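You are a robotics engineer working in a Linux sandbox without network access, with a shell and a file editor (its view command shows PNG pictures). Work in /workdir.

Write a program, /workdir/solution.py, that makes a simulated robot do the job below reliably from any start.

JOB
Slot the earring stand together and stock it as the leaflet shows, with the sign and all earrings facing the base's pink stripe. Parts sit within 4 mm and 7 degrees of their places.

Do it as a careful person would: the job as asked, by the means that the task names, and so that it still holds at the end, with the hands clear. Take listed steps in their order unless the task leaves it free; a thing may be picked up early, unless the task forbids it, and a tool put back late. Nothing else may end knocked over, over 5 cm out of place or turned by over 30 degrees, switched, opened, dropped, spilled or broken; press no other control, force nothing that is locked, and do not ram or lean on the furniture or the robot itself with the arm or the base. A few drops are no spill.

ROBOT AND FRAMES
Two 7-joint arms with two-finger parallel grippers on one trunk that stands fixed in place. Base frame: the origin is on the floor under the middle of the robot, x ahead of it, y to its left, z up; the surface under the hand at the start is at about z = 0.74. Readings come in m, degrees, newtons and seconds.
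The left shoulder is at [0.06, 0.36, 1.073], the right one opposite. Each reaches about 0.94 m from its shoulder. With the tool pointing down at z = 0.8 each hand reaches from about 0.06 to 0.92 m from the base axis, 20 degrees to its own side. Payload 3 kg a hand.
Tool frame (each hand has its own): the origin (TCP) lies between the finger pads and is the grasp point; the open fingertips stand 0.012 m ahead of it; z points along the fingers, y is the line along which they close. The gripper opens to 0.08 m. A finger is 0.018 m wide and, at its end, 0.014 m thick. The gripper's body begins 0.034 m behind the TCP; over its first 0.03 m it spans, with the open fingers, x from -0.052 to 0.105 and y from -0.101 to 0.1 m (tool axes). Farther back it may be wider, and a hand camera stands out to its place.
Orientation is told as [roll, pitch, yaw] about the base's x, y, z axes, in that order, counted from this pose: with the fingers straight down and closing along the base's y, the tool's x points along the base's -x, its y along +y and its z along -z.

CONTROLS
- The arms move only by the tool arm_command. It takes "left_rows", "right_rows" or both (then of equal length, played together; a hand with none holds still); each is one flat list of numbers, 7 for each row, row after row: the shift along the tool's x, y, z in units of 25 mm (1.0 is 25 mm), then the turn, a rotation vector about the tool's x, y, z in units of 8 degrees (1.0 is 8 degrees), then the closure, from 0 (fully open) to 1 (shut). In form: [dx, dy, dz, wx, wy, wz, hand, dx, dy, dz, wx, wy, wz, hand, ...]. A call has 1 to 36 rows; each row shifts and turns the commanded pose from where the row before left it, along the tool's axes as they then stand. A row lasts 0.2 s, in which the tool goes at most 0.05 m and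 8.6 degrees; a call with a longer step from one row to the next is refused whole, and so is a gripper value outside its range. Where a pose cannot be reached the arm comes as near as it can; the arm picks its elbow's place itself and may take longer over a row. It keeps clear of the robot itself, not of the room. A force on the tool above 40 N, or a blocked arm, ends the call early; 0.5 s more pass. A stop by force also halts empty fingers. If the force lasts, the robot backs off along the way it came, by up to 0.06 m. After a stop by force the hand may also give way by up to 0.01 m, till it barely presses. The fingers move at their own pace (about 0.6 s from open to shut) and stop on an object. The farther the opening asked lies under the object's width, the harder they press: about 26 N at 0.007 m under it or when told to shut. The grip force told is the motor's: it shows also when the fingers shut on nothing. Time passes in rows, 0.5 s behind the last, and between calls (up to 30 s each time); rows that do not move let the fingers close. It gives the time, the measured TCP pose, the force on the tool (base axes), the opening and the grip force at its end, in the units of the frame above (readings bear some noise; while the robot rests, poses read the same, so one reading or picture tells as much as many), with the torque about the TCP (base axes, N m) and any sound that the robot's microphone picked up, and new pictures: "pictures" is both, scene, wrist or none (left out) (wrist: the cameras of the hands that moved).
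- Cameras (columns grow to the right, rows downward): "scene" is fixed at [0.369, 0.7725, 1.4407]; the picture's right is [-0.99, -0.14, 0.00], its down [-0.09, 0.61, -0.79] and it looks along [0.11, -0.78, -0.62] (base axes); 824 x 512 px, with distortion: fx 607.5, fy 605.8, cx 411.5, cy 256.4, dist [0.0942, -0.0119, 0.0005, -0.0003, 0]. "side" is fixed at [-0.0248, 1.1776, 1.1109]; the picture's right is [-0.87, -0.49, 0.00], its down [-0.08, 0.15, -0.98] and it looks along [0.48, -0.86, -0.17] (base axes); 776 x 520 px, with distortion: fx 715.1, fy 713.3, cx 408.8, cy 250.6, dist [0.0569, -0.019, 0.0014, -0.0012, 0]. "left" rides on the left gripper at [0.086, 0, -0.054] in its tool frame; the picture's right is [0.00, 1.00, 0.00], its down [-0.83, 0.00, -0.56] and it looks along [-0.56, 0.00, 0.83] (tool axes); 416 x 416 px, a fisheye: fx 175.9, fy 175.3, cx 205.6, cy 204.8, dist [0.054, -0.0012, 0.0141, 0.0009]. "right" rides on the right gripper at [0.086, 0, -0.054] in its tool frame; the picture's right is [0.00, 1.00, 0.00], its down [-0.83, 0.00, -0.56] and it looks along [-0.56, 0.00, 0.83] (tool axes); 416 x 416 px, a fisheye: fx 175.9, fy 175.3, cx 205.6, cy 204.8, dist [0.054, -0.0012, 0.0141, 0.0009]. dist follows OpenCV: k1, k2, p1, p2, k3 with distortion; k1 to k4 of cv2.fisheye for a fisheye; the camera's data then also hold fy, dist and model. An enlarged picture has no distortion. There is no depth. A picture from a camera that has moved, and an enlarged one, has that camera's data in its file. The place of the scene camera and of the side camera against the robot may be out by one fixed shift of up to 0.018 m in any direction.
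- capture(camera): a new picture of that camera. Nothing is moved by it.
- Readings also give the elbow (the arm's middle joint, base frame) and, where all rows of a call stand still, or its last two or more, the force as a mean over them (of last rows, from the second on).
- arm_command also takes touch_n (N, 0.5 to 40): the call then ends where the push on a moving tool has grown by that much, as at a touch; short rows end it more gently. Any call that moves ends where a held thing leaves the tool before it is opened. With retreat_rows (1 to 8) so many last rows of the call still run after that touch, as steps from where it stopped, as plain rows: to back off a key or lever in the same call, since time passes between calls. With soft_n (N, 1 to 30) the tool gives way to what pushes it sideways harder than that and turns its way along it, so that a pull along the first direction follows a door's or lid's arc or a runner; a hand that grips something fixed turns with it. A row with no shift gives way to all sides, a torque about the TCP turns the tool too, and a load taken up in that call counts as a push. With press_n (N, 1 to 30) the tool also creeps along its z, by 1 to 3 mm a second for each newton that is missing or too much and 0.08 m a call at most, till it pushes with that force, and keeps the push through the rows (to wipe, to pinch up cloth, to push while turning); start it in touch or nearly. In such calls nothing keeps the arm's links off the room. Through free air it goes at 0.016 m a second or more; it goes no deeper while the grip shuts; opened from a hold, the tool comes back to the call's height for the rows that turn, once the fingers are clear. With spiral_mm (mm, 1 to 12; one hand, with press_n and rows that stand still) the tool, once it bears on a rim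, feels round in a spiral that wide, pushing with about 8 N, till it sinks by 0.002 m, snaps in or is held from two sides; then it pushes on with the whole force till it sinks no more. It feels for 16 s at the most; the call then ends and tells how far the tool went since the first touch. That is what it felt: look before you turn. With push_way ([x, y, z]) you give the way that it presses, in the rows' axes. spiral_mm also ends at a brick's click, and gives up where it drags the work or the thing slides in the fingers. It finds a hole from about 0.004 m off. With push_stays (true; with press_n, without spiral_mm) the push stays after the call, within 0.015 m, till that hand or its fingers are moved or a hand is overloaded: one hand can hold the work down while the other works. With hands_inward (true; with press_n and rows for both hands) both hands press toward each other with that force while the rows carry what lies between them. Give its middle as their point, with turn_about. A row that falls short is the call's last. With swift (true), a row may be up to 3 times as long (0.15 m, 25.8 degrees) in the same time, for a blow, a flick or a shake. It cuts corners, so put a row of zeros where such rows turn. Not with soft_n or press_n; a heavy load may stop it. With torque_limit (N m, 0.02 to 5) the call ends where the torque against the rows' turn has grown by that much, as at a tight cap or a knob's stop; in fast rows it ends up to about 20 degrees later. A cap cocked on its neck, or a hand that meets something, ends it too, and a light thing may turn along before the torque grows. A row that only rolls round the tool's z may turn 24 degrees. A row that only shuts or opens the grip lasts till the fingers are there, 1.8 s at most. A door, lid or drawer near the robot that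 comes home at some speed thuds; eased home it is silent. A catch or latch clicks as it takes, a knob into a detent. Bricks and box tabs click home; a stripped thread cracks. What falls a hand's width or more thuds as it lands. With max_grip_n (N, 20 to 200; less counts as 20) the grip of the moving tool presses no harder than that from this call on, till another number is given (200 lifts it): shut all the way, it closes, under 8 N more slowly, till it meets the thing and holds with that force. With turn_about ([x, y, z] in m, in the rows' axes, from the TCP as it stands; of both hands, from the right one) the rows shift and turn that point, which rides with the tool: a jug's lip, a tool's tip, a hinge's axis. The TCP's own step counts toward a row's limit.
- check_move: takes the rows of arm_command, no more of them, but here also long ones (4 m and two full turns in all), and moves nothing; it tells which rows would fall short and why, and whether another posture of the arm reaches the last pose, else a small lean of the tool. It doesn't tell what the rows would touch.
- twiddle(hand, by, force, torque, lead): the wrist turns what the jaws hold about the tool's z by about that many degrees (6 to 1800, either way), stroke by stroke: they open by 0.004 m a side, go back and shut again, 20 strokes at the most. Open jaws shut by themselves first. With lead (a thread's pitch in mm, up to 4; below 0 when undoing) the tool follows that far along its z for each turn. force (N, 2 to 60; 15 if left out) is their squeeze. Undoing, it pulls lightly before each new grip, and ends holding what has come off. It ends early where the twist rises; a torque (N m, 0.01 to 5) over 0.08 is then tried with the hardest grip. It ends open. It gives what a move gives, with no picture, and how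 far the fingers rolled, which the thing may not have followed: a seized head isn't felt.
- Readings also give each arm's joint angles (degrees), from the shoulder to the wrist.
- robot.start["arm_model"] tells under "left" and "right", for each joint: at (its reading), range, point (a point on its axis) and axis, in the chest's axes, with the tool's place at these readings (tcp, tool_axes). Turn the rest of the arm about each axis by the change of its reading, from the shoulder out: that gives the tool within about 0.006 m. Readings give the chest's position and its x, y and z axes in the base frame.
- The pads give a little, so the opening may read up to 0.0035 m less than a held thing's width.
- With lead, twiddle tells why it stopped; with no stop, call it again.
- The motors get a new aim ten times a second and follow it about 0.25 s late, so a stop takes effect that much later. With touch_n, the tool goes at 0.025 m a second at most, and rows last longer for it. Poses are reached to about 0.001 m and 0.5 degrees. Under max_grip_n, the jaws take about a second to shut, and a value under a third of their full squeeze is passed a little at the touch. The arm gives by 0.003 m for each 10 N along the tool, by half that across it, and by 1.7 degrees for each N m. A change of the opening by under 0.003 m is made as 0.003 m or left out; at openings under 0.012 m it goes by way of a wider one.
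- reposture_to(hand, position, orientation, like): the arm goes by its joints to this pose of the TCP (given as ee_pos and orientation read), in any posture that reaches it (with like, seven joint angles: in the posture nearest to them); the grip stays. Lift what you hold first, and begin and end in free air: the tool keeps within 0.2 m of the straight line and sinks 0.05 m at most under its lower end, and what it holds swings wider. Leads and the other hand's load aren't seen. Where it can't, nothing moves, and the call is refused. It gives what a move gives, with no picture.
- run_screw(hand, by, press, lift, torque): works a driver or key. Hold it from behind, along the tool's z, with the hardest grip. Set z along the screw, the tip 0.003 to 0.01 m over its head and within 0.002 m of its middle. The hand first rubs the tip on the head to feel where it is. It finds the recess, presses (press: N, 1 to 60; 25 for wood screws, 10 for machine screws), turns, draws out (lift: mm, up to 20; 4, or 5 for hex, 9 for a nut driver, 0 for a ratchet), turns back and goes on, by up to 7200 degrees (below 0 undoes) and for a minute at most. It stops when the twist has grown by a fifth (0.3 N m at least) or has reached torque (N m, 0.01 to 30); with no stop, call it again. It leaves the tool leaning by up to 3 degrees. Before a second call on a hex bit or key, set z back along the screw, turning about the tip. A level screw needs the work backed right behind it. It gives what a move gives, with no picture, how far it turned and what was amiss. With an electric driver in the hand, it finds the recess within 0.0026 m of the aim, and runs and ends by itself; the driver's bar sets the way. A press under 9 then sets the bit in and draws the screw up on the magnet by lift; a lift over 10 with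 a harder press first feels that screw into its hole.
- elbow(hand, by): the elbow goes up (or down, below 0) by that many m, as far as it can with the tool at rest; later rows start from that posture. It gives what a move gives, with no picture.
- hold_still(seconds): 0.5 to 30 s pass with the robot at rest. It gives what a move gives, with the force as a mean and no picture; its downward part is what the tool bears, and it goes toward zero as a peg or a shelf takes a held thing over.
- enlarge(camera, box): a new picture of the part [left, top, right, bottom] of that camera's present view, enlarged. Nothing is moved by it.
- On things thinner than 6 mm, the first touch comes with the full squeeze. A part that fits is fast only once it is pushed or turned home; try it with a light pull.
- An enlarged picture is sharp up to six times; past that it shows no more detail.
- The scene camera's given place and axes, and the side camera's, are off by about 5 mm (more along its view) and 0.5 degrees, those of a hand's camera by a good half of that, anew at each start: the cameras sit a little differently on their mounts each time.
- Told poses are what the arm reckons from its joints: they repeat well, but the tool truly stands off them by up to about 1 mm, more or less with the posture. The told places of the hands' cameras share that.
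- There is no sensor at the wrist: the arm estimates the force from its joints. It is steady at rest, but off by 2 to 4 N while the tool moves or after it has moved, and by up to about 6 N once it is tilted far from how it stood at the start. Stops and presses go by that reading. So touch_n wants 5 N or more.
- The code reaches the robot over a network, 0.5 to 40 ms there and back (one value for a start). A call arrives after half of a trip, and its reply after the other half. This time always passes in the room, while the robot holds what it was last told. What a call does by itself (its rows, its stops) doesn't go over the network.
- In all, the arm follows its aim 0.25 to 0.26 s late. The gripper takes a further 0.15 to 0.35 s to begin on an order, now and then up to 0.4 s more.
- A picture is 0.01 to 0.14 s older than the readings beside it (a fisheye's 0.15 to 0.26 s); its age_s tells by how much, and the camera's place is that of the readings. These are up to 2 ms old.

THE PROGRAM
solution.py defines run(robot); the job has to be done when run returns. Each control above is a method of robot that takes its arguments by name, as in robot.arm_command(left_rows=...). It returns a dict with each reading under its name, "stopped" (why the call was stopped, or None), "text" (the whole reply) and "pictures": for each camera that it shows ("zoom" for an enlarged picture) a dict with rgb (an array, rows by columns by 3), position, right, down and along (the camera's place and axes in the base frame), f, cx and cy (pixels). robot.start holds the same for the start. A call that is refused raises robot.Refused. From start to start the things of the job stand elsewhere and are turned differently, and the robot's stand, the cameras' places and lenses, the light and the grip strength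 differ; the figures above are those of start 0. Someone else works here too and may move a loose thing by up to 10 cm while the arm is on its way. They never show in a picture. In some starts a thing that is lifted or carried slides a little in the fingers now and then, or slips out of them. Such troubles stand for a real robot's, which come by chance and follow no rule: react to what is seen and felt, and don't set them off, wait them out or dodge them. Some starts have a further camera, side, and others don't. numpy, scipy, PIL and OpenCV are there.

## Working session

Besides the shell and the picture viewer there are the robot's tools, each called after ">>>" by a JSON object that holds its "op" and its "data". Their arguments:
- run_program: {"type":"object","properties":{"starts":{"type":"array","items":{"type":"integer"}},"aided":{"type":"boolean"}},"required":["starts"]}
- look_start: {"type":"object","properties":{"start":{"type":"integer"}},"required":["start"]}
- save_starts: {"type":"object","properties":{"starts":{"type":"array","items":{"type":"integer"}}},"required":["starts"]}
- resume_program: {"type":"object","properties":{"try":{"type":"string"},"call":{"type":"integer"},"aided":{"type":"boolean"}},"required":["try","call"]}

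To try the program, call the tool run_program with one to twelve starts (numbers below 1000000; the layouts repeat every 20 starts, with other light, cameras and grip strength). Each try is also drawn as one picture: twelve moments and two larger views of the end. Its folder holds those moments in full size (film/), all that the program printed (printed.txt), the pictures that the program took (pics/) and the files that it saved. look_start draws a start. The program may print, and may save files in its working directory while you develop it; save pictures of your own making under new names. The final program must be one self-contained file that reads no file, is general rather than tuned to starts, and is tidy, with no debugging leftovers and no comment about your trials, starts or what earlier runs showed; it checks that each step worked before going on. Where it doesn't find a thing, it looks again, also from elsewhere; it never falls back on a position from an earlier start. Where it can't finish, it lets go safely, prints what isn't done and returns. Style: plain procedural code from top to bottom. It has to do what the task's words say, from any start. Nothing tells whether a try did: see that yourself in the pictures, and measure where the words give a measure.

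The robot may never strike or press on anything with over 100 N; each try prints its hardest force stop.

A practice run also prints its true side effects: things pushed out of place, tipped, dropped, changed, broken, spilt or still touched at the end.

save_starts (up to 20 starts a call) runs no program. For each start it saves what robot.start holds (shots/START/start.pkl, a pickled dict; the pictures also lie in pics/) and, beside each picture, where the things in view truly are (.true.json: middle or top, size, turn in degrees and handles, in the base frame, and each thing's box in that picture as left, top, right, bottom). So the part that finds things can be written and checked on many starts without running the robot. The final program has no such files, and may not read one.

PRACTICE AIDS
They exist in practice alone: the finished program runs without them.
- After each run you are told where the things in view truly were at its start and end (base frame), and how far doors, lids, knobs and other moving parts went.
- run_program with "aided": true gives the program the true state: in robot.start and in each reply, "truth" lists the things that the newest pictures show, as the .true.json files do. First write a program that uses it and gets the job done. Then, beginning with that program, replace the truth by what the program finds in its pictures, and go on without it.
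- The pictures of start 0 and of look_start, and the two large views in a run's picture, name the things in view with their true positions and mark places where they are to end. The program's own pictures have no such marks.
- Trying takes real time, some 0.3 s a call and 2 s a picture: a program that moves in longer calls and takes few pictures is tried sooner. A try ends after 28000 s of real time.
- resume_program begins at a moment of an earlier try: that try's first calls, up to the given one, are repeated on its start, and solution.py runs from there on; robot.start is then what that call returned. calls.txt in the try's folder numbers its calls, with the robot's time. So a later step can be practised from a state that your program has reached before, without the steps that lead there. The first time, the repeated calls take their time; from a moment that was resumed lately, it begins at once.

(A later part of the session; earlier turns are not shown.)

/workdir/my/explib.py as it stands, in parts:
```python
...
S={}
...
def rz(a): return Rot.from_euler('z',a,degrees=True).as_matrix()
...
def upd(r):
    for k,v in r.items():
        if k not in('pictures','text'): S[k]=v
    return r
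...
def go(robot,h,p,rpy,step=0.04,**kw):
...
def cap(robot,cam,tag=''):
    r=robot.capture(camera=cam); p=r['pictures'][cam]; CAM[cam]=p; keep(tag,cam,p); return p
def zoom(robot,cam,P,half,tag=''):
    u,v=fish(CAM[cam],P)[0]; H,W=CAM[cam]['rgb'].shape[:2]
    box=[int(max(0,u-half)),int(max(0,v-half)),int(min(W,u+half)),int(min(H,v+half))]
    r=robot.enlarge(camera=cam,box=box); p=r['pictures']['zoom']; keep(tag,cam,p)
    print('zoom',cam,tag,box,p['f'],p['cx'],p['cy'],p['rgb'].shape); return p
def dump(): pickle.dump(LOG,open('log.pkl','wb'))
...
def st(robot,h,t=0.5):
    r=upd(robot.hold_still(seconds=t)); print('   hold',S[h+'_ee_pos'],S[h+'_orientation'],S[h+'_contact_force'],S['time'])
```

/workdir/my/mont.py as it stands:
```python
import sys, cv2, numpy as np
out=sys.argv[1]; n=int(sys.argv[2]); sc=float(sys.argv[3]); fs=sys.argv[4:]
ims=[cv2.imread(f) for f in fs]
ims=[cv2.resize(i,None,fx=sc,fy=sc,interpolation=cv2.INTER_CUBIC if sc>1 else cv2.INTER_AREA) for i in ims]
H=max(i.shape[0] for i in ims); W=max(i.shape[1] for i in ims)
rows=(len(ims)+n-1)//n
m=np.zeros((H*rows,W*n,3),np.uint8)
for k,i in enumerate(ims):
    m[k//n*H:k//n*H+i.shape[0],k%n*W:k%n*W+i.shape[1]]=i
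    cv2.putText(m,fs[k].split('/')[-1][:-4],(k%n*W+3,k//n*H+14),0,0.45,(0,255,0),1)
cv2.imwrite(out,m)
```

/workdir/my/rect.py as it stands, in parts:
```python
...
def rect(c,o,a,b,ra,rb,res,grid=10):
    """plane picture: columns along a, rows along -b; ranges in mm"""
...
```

View /workdir/my/a.png

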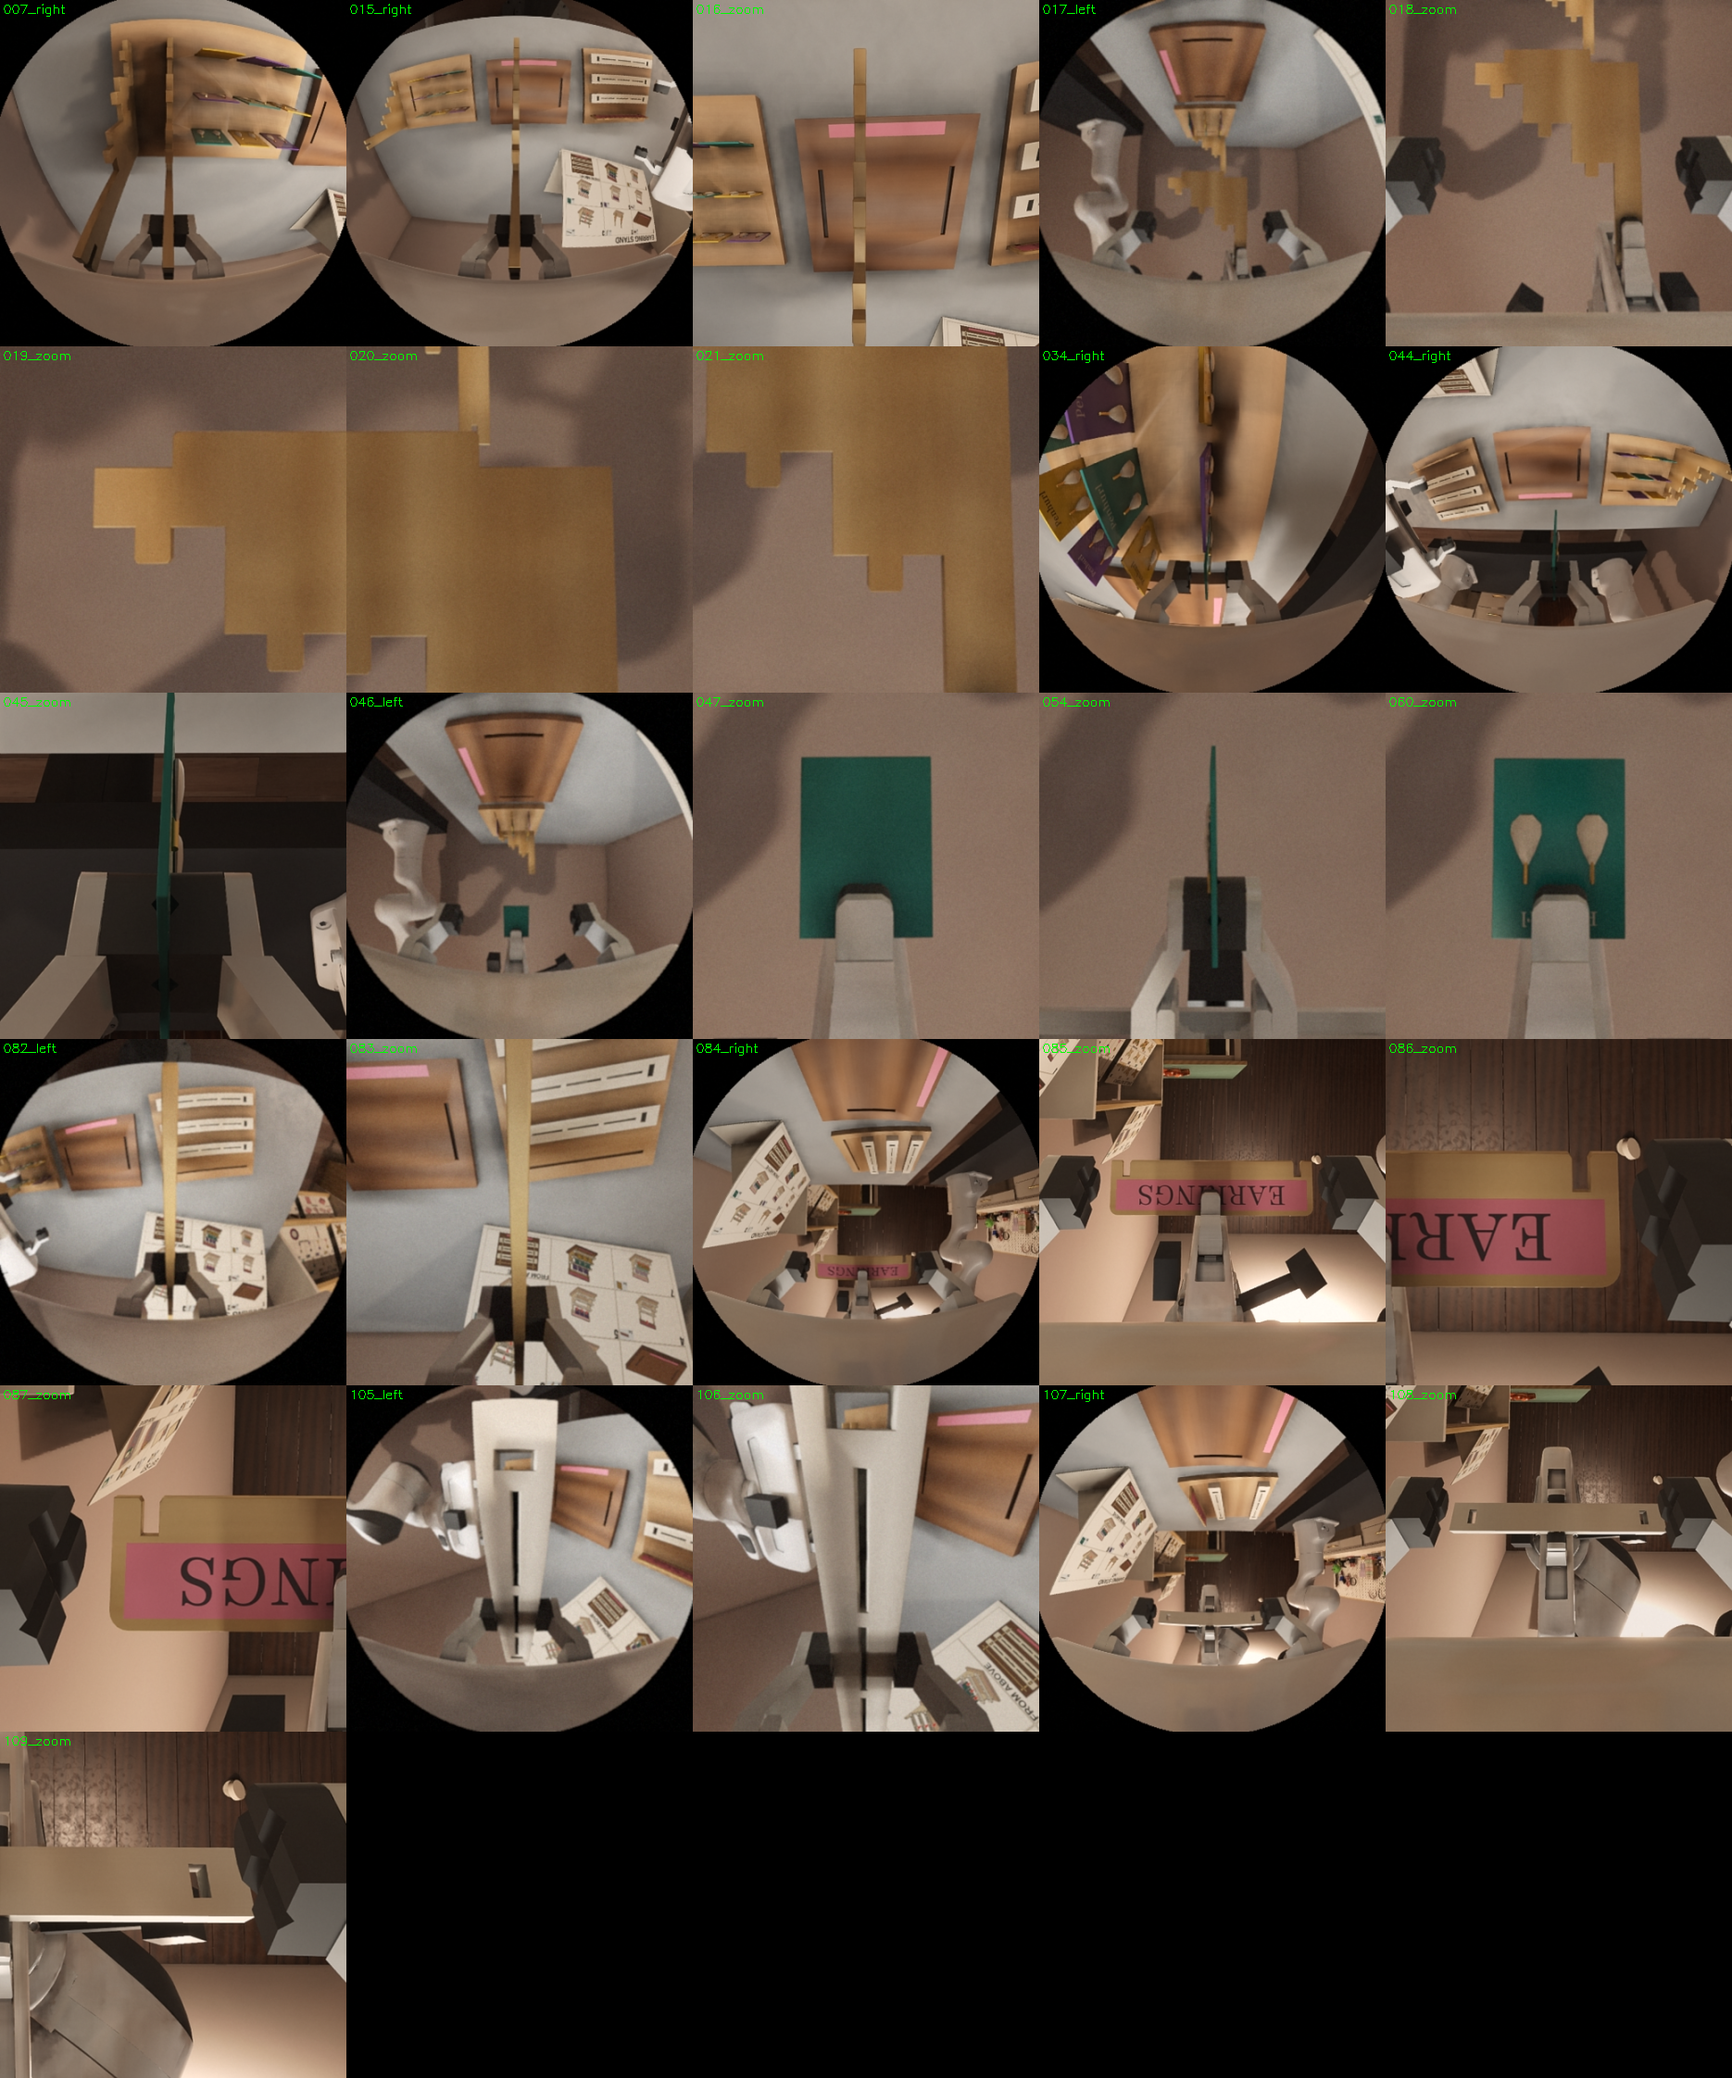

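```bash
cd /workdir; python3 - <<'E'
import sys; sys.path.insert(0,'my')
from rect import *
L=pickle.load(open('runs/005_start0/log.pkl','rb'))
D={}
for l in L:
    D[l['tag'],'z' if 'model' not in l['pic'] else 'f',l['cam']]=l
    print(l['tag'],l['cam'],l['S']['right_ee_pos'],l['S']['right_orientation'],l['S']['left_ee_pos'],l['S']['left_orientation'])
l=D['side_all','z','left']; p=np.array(l['S']['right_ee_pos'])
o=p+[-0.063,0.003,0.746-0.9056]
ims=[rect(D[t,'z','left']['pic'],o,[1,0,0],[0,0,1],ra,rb,0.125,5) for t,ra,rb in (('side_a',(-85,5),(-15,90)),('side_b',(0,90),(-15,90)),('side_c',(-5,85),(40,145)))]
cv2.imwrite('my/a.png',np.hstack(ims))
E
```

```text
side_grasped right [0.552, -0.4374, 0.9056] [0.0, 0.2, 1.0] [0.4508, 0.25, 1.0992] [0.0, 0.0, 0.0]
side_held right [0.5501, -0.1211, 1.12] [0.0, 0.2, 0.1] [0.4894, 0.0611, 1.0193] [0.3, -49.8, -90.0]
side_held right [0.5501, -0.1211, 1.12] [0.0, 0.2, 0.1] [0.4894, 0.0611, 1.0193] [0.3, -49.8, -90.0]
side_held left [0.5501, -0.1211, 1.12] [0.0, 0.2, 0.1] [0.4894, 0.0611, 1.0193] [0.3, -49.8, -90.0]
side_all left [0.5501, -0.1211, 1.12] [0.0, 0.2, 0.1] [0.4894, 0.0611, 1.0193] [0.3, -49.8, -90.0]
side_a left [0.5501, -0.1211, 1.12] [0.0, 0.2, 0.1] [0.4894, 0.0611, 1.0193] [0.3, -49.8, -90.0]
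side_b left [0.5501, -0.1211, 1.12] [0.0, 0.2, 0.1] [0.4894, 0.0611, 1.0193] [0.3, -49.8, -90.0]
side_c left [0.5501, -0.1211, 1.12] [0.0, 0.2, 0.1] [0.4894, 0.0611, 1.0193] [0.3, -49.8, -90.0]
card_pre right [0.4281, -0.2766, 0.8007] [-0.3, 0.1, 90.9] [0.4502, 0.2497, 1.0997] [-0.1, 0.1, 0.0]
card_held right [0.4895, -0.1197, 1.0496] [0.0, 0.2, 179.6] [0.49, 0.04, 0.98] [0.3, -50.1, -89.9]
card_held right [0.4895, -0.1197, 1.0496] [0.0, 0.2, 179.6] [0.49, 0.04, 0.98] [0.3, -50.1, -89.9]
card_held left [0.4895, -0.1197, 1.0496] [0.0, 0.2, 179.6] [0.49, 0.04, 0.98] [0.3, -50.1, -89.9]
card_back left [0.4895, -0.1197, 1.0496] [0.0, 0.2, 179.6] [0.49, 0.04, 0.98] [0.3, -50.1, -89.9]
card_edge left [0.4899, -0.1202, 1.0493] [0.0, 0.2, 90.1] [0.4899, 0.0397, 0.9797] [-0.3, -50.1, -90.0]
card_front left [0.4897, -0.1198, 1.0496] [-0.2, 0.0, -0.2] [0.49, 0.0396, 0.98] [-0.3, -50.1, -90.0]
sign_held left [0.4997, -0.1006, 0.9799] [-0.5, -49.8, 90.3] [0.4999, 0.0999, 1.0507] [-0.1, -0.1, -0.3]
sign_held left [0.4997, -0.1006, 0.9799] [-0.5, -49.8, 90.3] [0.4999, 0.0999, 1.0507] [-0.1, -0.1, -0.3]
sign_held right [0.4997, -0.1006, 0.9799] [-0.5, -49.8, 90.3] [0.4999, 0.0999, 1.0507] [-0.1, -0.1, -0.3]
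sign_all right [0.4997, -0.1006, 0.9799] [-0.5, -49.8, 90.3] [0.4999, 0.0999, 1.0507] [-0.1, -0.1, -0.3]
sign_a right [0.4997, -0.1006, 0.9799] [-0.5, -49.8, 90.3] [0.4999, 0.0999, 1.0507] [-0.1, -0.1, -0.3]
sign_b right [0.4997, -0.1006, 0.9799] [-0.5, -49.8, 90.3] [0.4999, 0.0999, 1.0507] [-0.1, -0.1, -0.3]
rail_held left [0.5001, -0.1001, 0.9796] [-0.3, -49.9, 89.9] [0.4998, 0.1005, 1.05] [-60.1, -0.2, -0.1]
rail_held left [0.5001, -0.1001, 0.9796] [-0.3, -49.9, 89.9] [0.4998, 0.1005, 1.05] [-60.1, -0.2, -0.1]
rail_held right [0.5001, -0.1001, 0.9796] [-0.3, -49.9, 89.9] [0.4998, 0.1005, 1.05] [-60.1, -0.2, -0.1]
rail_all right [0.5001, -0.1001, 0.9796] [-0.3, -49.9, 89.9] [0.4998, 0.1005, 1.05] [-60.1, -0.2, -0.1]
rail_a right [0.5001, -0.1001, 0.9796] [-0.3, -49.9, 89.9] [0.4998, 0.1005, 1.05] [-60.1, -0.2, -0.1]
```

View /workdir/my/a.png

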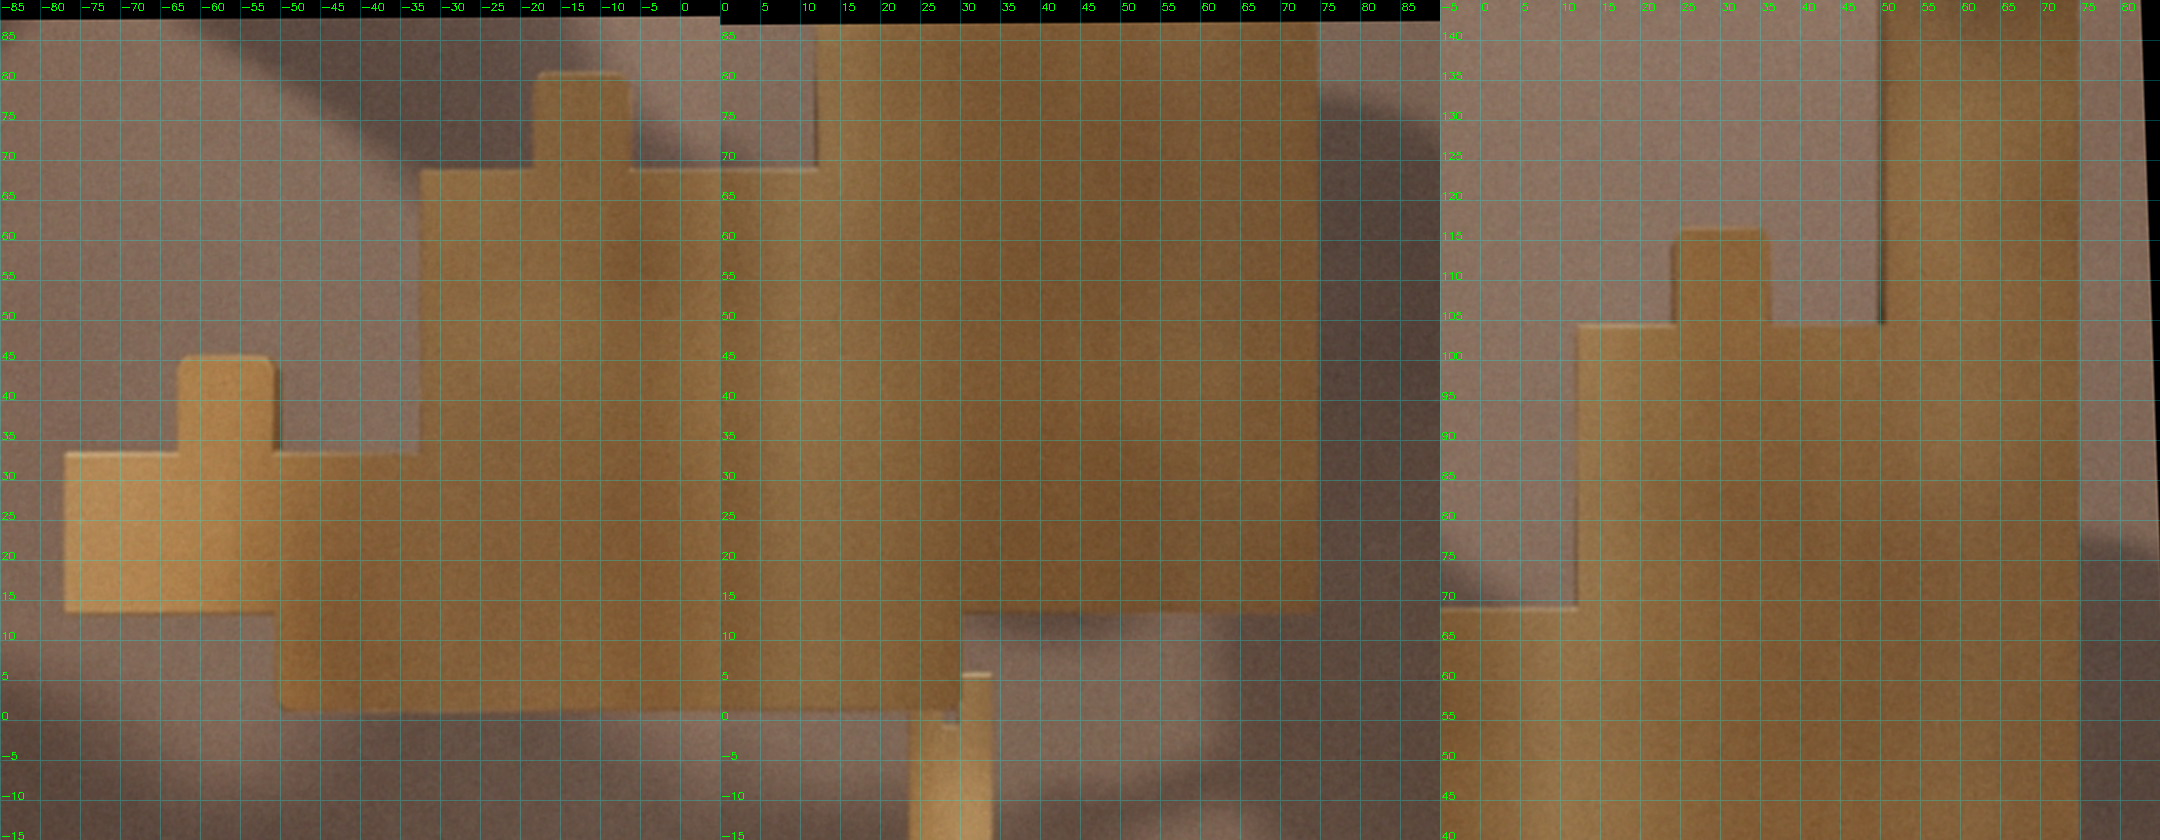

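```bash
cd /workdir; python3 - <<'E'
import sys; sys.path.insert(0,'my')
from rect import *
from scipy.spatial.transform import Rotation as Rot
from scipy.optimize import least_squares
L=pickle.load(open('runs/005_start0/log.pkl','rb'))
D={}
for l in L: D[l['tag'],'z' if 'model' not in l['pic'] else 'f',l['cam']]=l
l=D['sign_a','z','right']; p=np.array(l['S']['left_ee_pos'])
o=p+[0,-0.002,0.744-0.7835]
ims=[rect(D[t,'z','right']['pic'],o,[1,0,0],[0,0,1],ra,rb,0.1,5) for t,ra,rb in (('sign_a',(-108,-60),(-8,62)),('sign_b',(60,108),(-8,62)))]
l=D['card_front','z','left']; p=np.array(l['S']['right_ee_pos'])
o=p+[0,0.001,0.748-0.8007]
ims.append(rect(l['pic'],o,[1,0,0],[0,0,1],(-28,28),(-5,65),0.1,5))
l=D['card_edge','z','left']; p=np.array(l['S']['right_ee_pos'])
ims.append(rect(l['pic'],p+[0,0.009,0.748-0.8007],[1,0,0],[0,0,1],(-20,20),(-5,65),0.1,5))
H=min(i.shape[0] for i in ims)
cv2.imwrite('my/a.png',np.hstack([i[:H] for i in ims]))
L=pickle.load(open('runs/003_start0/log.pkl','rb'))
for i,l in enumerate(L): print(i,l['tag'],'model' in l['pic'])
y=np.radians(2)
a=rect(L[1]['pic'],[0.489,-0.088,0.76],[np.sin(y),-np.cos(y),0],[np.cos(y),np.sin(y),0],(-120,120),(-100,100),0.25,10)
y=np.radians(8)
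b=rect(L[-3]['pic'],[0.422,0.183,0.769],[np.sin(y),-np.cos(y),0],[np.cos(y),np.sin(y),0],(-120,120),(-25,25),0.25,10)
c=rect(L[-2]['pic'],[0.422,0.183,0.769],[np.sin(y),-np.cos(y),0],[np.cos(y),np.sin(y),0],(-114,-18),(-20,20),0.1,5)
cv2.imwrite('my/b.png',np.vstack([a,b,c[:,:960]]))
E
```

```text
0 base True
1 base False
2 base True
3 base False
4 base True
5 base False
6 base True
7 base False
8 side True
9 side False
10 cards True
11 cards False
12 cards False
13 rails True
14 rails False
15 rails False
16 sign False
```

View /workdir/my/a.png

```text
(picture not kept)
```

View /workdir/my/b.png

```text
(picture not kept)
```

```bash
cd /workdir
cat > my/core.py <<'E'
import numpy as np, cv2
from scipy.spatial.transform import Rotation
from scipy.optimize import least_squares
from scipy.ndimage import gaussian_filter1d

def frame(x=0., y=0., z=0., rx=0., ry=0., rz=0.):
    T = np.eye(4)
    T[:3, :3] = Rotation.from_rotvec([rx, ry, rz], degrees=True).as_matrix()
    T[:3, 3] = x, y, z
    return T
def six(T):
    return np.r_[T[:3, 3], Rotation.from_matrix(T[:3, :3]).as_rotvec(degrees=True)]
inv = np.linalg.inv
def apply(T, P):
    return np.asarray(P, float) @ T[:3, :3].T + T[:3, 3]
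def told_place(pic):
    T = np.eye(4)
    T[:3, :3] = Rotation.from_matrix(np.c_[pic['right'], pic['down'], pic['along']]).as_matrix()
    T[:3, 3] = np.asarray(pic['position']) * 1000
    return T
def pixels(pic, X):
    x, y, z = X[..., 0], X[..., 1], X[..., 2]
    r = np.maximum(np.hypot(x, y), 1e-9)
    if pic.get('model') == 'fisheye':
        a = np.arctan2(r, z); k = pic['dist']; q = a * a
        s = a * (1 + q * (k[0] + q * (k[1] + q * (k[2] + q * k[3])))) / r
    else:
        s = 1 / np.maximum(z, 1e-3)
        if 'dist' in pic:
            q = np.minimum((r * s) ** 2, 2); k = pic['dist']; s = s * (1 + q * (k[0] + q * k[1]))
    return np.stack([pic['cx'] + pic['f'] * s * x, pic['cy'] + pic.get('fy', pic['f']) * s * y], -1)
def loop(points):
    return [(points[i - 1], points[i]) for i in range(len(points))]
def oblong(x0, x1, y0, y1, z):
    return loop([(x0, y0, z), (x1, y0, z), (x1, y1, z), (x0, y1, z)])
def samples(edges, step):
    P, D, I = [], [], []
    for k, (a, b) in enumerate(edges):
        a, b = np.array(a, float), np.array(b, float); L = np.linalg.norm(b - a)
        n = max(2, int(L / step))
        for t in (np.arange(n) + 1) / (n + 1):
            P.append(a + t * (b - a)); D.append((b - a) / L); I.append(k)
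    return np.array(P), np.array(D), np.array(I)
def profiles(pic, uv, n, reach):
    s = np.arange(-reach - 3, reach + 3.01, 0.5)
    t = np.c_[-n[:, 1], n[:, 0]]
    img = pic['rgb'].astype(np.float32)
    acc = 0
    for o in (-1.5, -0.5, 0.5, 1.5):
        q = (uv[:, None] + s[None, :, None] * n[:, None] + o * t[:, None]).astype(np.float32)
        acc = acc + cv2.remap(img, q[..., 0], q[..., 1], cv2.INTER_CUBIC, borderMode=cv2.BORDER_REPLICATE)
    g = np.linalg.norm(gaussian_filter1d(acc / 4, 1.4, axis=1, order=1), axis=2) * 2
    return s[6:-6], g[:, 6:-6]
def find(pic, C, P, D, reach):
    uv = pixels(pic, apply(C, P)); t = pixels(pic, apply(C, P + 0.1 * D)) - uv
    t /= np.linalg.norm(t, axis=1)[:, None] + 1e-12; n = np.c_[t[:, 1], -t[:, 0]]
    s, g = profiles(pic, uv, n, reach)
    k = np.clip(g.argmax(1), 1, len(s) - 2); i = np.arange(len(k))
    a, b, c = g[i, k - 1], g[i, k], g[i, k + 1]
    H, W = pic['rgb'].shape[:2]
    ok = (b > a) & (b > c) & (b > 3) & (uv[:, 0] > 4) & (uv[:, 0] < W - 5) & (uv[:, 1] > 4) & (uv[:, 1] < H - 5)
    off = s[k] + 0.25 * (a - c) / np.minimum(a - 2 * b + c, -1e-6)
    return uv + off[:, None] * n, n, ok, b
E
cat > my/m1.py <<'E'
import sys,pickle; sys.path.insert(0,'my')
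from core import *
np.set_printoptions(precision=3,suppress=True,linewidth=160)
L=pickle.load(open('runs/003_start0/log.pkl','rb'))
def base(g):
    return oblong(-110,110,-90,90,0)+oblong(g[0]-g[1]/2,g[0]+g[1]/2,g[2],g[3],0)+oblong(-g[0]-g[1]/2,-g[0]+g[1]/2,g[2],g[3],0)+oblong(-g[4],g[4],g[5],g[6],0)
g0=np.array([85,6.5,-40.25,40.25,70,-83,-71])
P0,D0,I=samples(base(g0),4)
dP=np.array([samples(base(g0+1e-3*e),4)[0]-P0 for e in np.eye(len(g0))])/1e-3 if False else None
def pts(g):
    E=np.array(base(g)); E0=np.array(base(g0))
    t=np.linalg.norm(P0-E0[I,0],axis=1)/np.linalg.norm(E0[I,1]-E0[I,0],axis=1)
    return E[I,0]+t[:,None]*(E[I,1]-E[I,0])
B=frame(489,-88,760,0,0,-88)
for name,idx in (('zoom',[1,3,5,7]),('fish',[0,2,4,6])):
    pics=[L[i]['pic'] for i in idx]
    x=np.r_[np.zeros(6*4),g0]
    Cs=lambda x:[inv(told_place(p))@B@frame(*x[6*i:6*i+6]) for i,p in enumerate(pics)]
    for reach in (6,4,2,1.5,1.5):
        obs=[find(p,C,pts(x[24:]),D0,reach) for p,C in zip(pics,Cs(x))]
        def res(x): 
            P=pts(x[24:]); return np.concatenate([(((pixels(p,apply(C,P))-o[0])*o[1]).sum(1))[o[2]] for p,C,o in zip(pics,Cs(x),obs)])
        r=least_squares(res,x,loss='cauchy',f_scale=0.2*reach/1.5); x=r.x
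    print(name,'geom',x[24:],'mad',np.median(abs(r.fun)),len(r.fun)); print(x[:24].reshape(4,6))
    g=x[24:]
    def res2(y):
        P=pts(g); return np.r_[np.concatenate([(((pixels(p,apply(inv(told_place(p)@frame(*y[:6]))@B@frame(y[6],y[7],y[9],0,0,y[8]),P))-o[0])*o[1]).sum(1))[o[2]] for p,o in zip(pics,obs)]),y[9]*10]
    r=least_squares(res2,np.zeros(10),loss='cauchy',f_scale=0.5); print('joint',r.x,np.median(abs(r.fun)))
    K=frame(*r.x[:6])
    for p,C in zip(pics,Cs(x)): print('   ',six(inv(B)@told_place(p)@K@C))
E
python3 my/m1.py
```

```text
zoom geom [ 85.117   6.31  -40.433  40.33   70.164 -84.15  -71.99 ] mad 0.05906889116406272 1448
[[ 2.369  1.263  0.892 -0.179 -0.167 -0.577]
 [ 0.462  2.823  0.779 -0.011 -0.24  -0.573]
 [ 1.415 -1.046  1.028 -0.029  0.044 -0.6  ]
 [ 2.76   1.158  0.785 -0.171 -0.171 -0.601]]
joint [ 1.252 -1.374  0.443 -0.111  0.166 -0.089  0.611  0.813 -0.416  0.   ] 0.09445083272770821
    [ 0.465  0.785 -0.006 -0.065 -0.083 -0.41 ]
    [ 0.615  0.862 -0.117 -0.075 -0.114 -0.406]
    [ 0.6    0.745  0.134  0.075 -0.053 -0.433]
    [ 0.559  0.892 -0.014 -0.057 -0.087 -0.434]
fish geom [ 85.262   6.214 -40.461  40.402  70.316 -84.203 -71.91 ] mad 0.08102363415407716 1413
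[[ 2.767  0.913  0.482 -0.232 -0.214 -0.623]
 [ 0.759  3.196  0.476  0.015 -0.381 -0.673]
 [ 1.242 -1.596  0.645 -0.014  0.192 -0.666]
 [ 3.32   0.462  0.423 -0.305 -0.337 -0.673]]
joint [ 1.107 -1.442  0.303 -0.242  0.318 -0.224  0.581  0.757 -0.288 -0.   ] 0.10004891562465612
    [ 0.431  0.719 -0.053  0.014 -0.085 -0.258]
    [ 0.557  0.852 -0.055 -0.074 -0.118 -0.309]
    [ 0.627  0.675  0.117  0.158 -0.026 -0.302]
    [ 0.435  0.72   0.102 -0.059 -0.208 -0.309]
```

```bash
cd /workdir; cat > my/e4.py <<'E'
def run(robot):
    upd(robot.start)
    go(robot,'left',[0.45,0.45,1.1],[0,0,0])
    B=np.array([0.489,-0.088,0.76])
    for yaw,z in ((0,0.98),(80,0.88),(-70,0.88)):
        d=rz(yaw)@np.array([-0.04 if z<0.9 else -0.09,0,0])
        go(robot,'right',[B[0]+d[0],B[1]+d[1],z],[0,0,yaw]); st(robot,'right')
        cap(robot,'right','base')
        zoom(robot,'right',B,100,'base')
    # base slot, straight from above
    go(robot,'right',[0.55,-0.003,0.80],[0,0,2]); st(robot,'right')
    cap(robot,'right','slot'); zoom(robot,'right',[0.486,-0.003,0.76],75,'slot'); zoom(robot,'right',[0.452,-0.004,0.76],35,'slot'); zoom(robot,'right',[0.522,-0.002,0.76],35,'slot')
    go(robot,'right',[0.55,-0.003,0.9],[0,0,2])
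    # rail along its length
    go(robot,'right',[0.368,0.175,0.9],[0,0,98])
    go(robot,'right',[0.368,0.175,0.79],[0,0,98]); st(robot,'right')
    cap(robot,'right','rail'); zoom(robot,'right',[0.380,0.09,0.769],35,'rail'); zoom(robot,'right',[0.375,0.124,0.769],55,'rail'); zoom(robot,'right',[0.368,0.175,0.769],35,'rail')
    go(robot,'right',[0.368,0.175,0.9],[0,0,98])
    # post tops
    go(robot,'right',[0.55,-0.25,1.0],[0,0,0])
    go(robot,'right',[0.55,-0.33,0.93],[0,-35,-90]); st(robot,'right')
    cap(robot,'right','post'); zoom(robot,'right',[0.552,-0.437,0.92],35,'post')
    go(robot,'right',[0.5,-0.25,1.05],[0,0,0])
    # the left hand, seen by the right camera
    go(robot,'left',[0.5,0.15,1.05],[0,0,0])
    go(robot,'right',[0.5,-0.08,1.05],[0,-56,90]); st(robot,'right')
    cap(robot,'right','hand0'); zoom(robot,'right',[0.48,0.15,1.11],65,'hand0')
    go(robot,'left',[0.5,0.2,1.05],[0,0,90-180]); st(robot,'right')
    cap(robot,'right','hand1'); zoom(robot,'right',[0.5,0.2,1.11],65,'hand1')
    go(robot,'left',[0.5,0.2,1.05],[0,0,80]); st(robot,'right')
    cap(robot,'right','hand2'); zoom(robot,'right',[0.5,0.2,1.11],65,'hand2')
    go(robot,'left',[0.45,0.45,1.1],[0,0,0])
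    go(robot,'right',[0.5,-0.1,0.95],[0,0,0])
    # repeatability of a short descent
    for p,y in (([0.5,-0.1,0.90],0),([0.65,-0.05,0.92],90)):
        p=np.array(p); go(robot,'right',p+[0,0,0.02],[0,0,y]); b=np.zeros(3)
        for k in range(8):
            go(robot,'right',p+b+[0,0,0.006],[0,0,y],step=0.006)
            go(robot,'right',p+b,[0,0,y],step=0.002)
            e=np.array(S['right_ee_pos'])-p; print('ERR',np.round(e*1000,1),np.round(b*1000,2),S['right_orientation'])
            if k>=2: b-=0.7*e
    dump()
E
cat my/explib.py my/e4.py > solution.py
```

```text
(no output)
```

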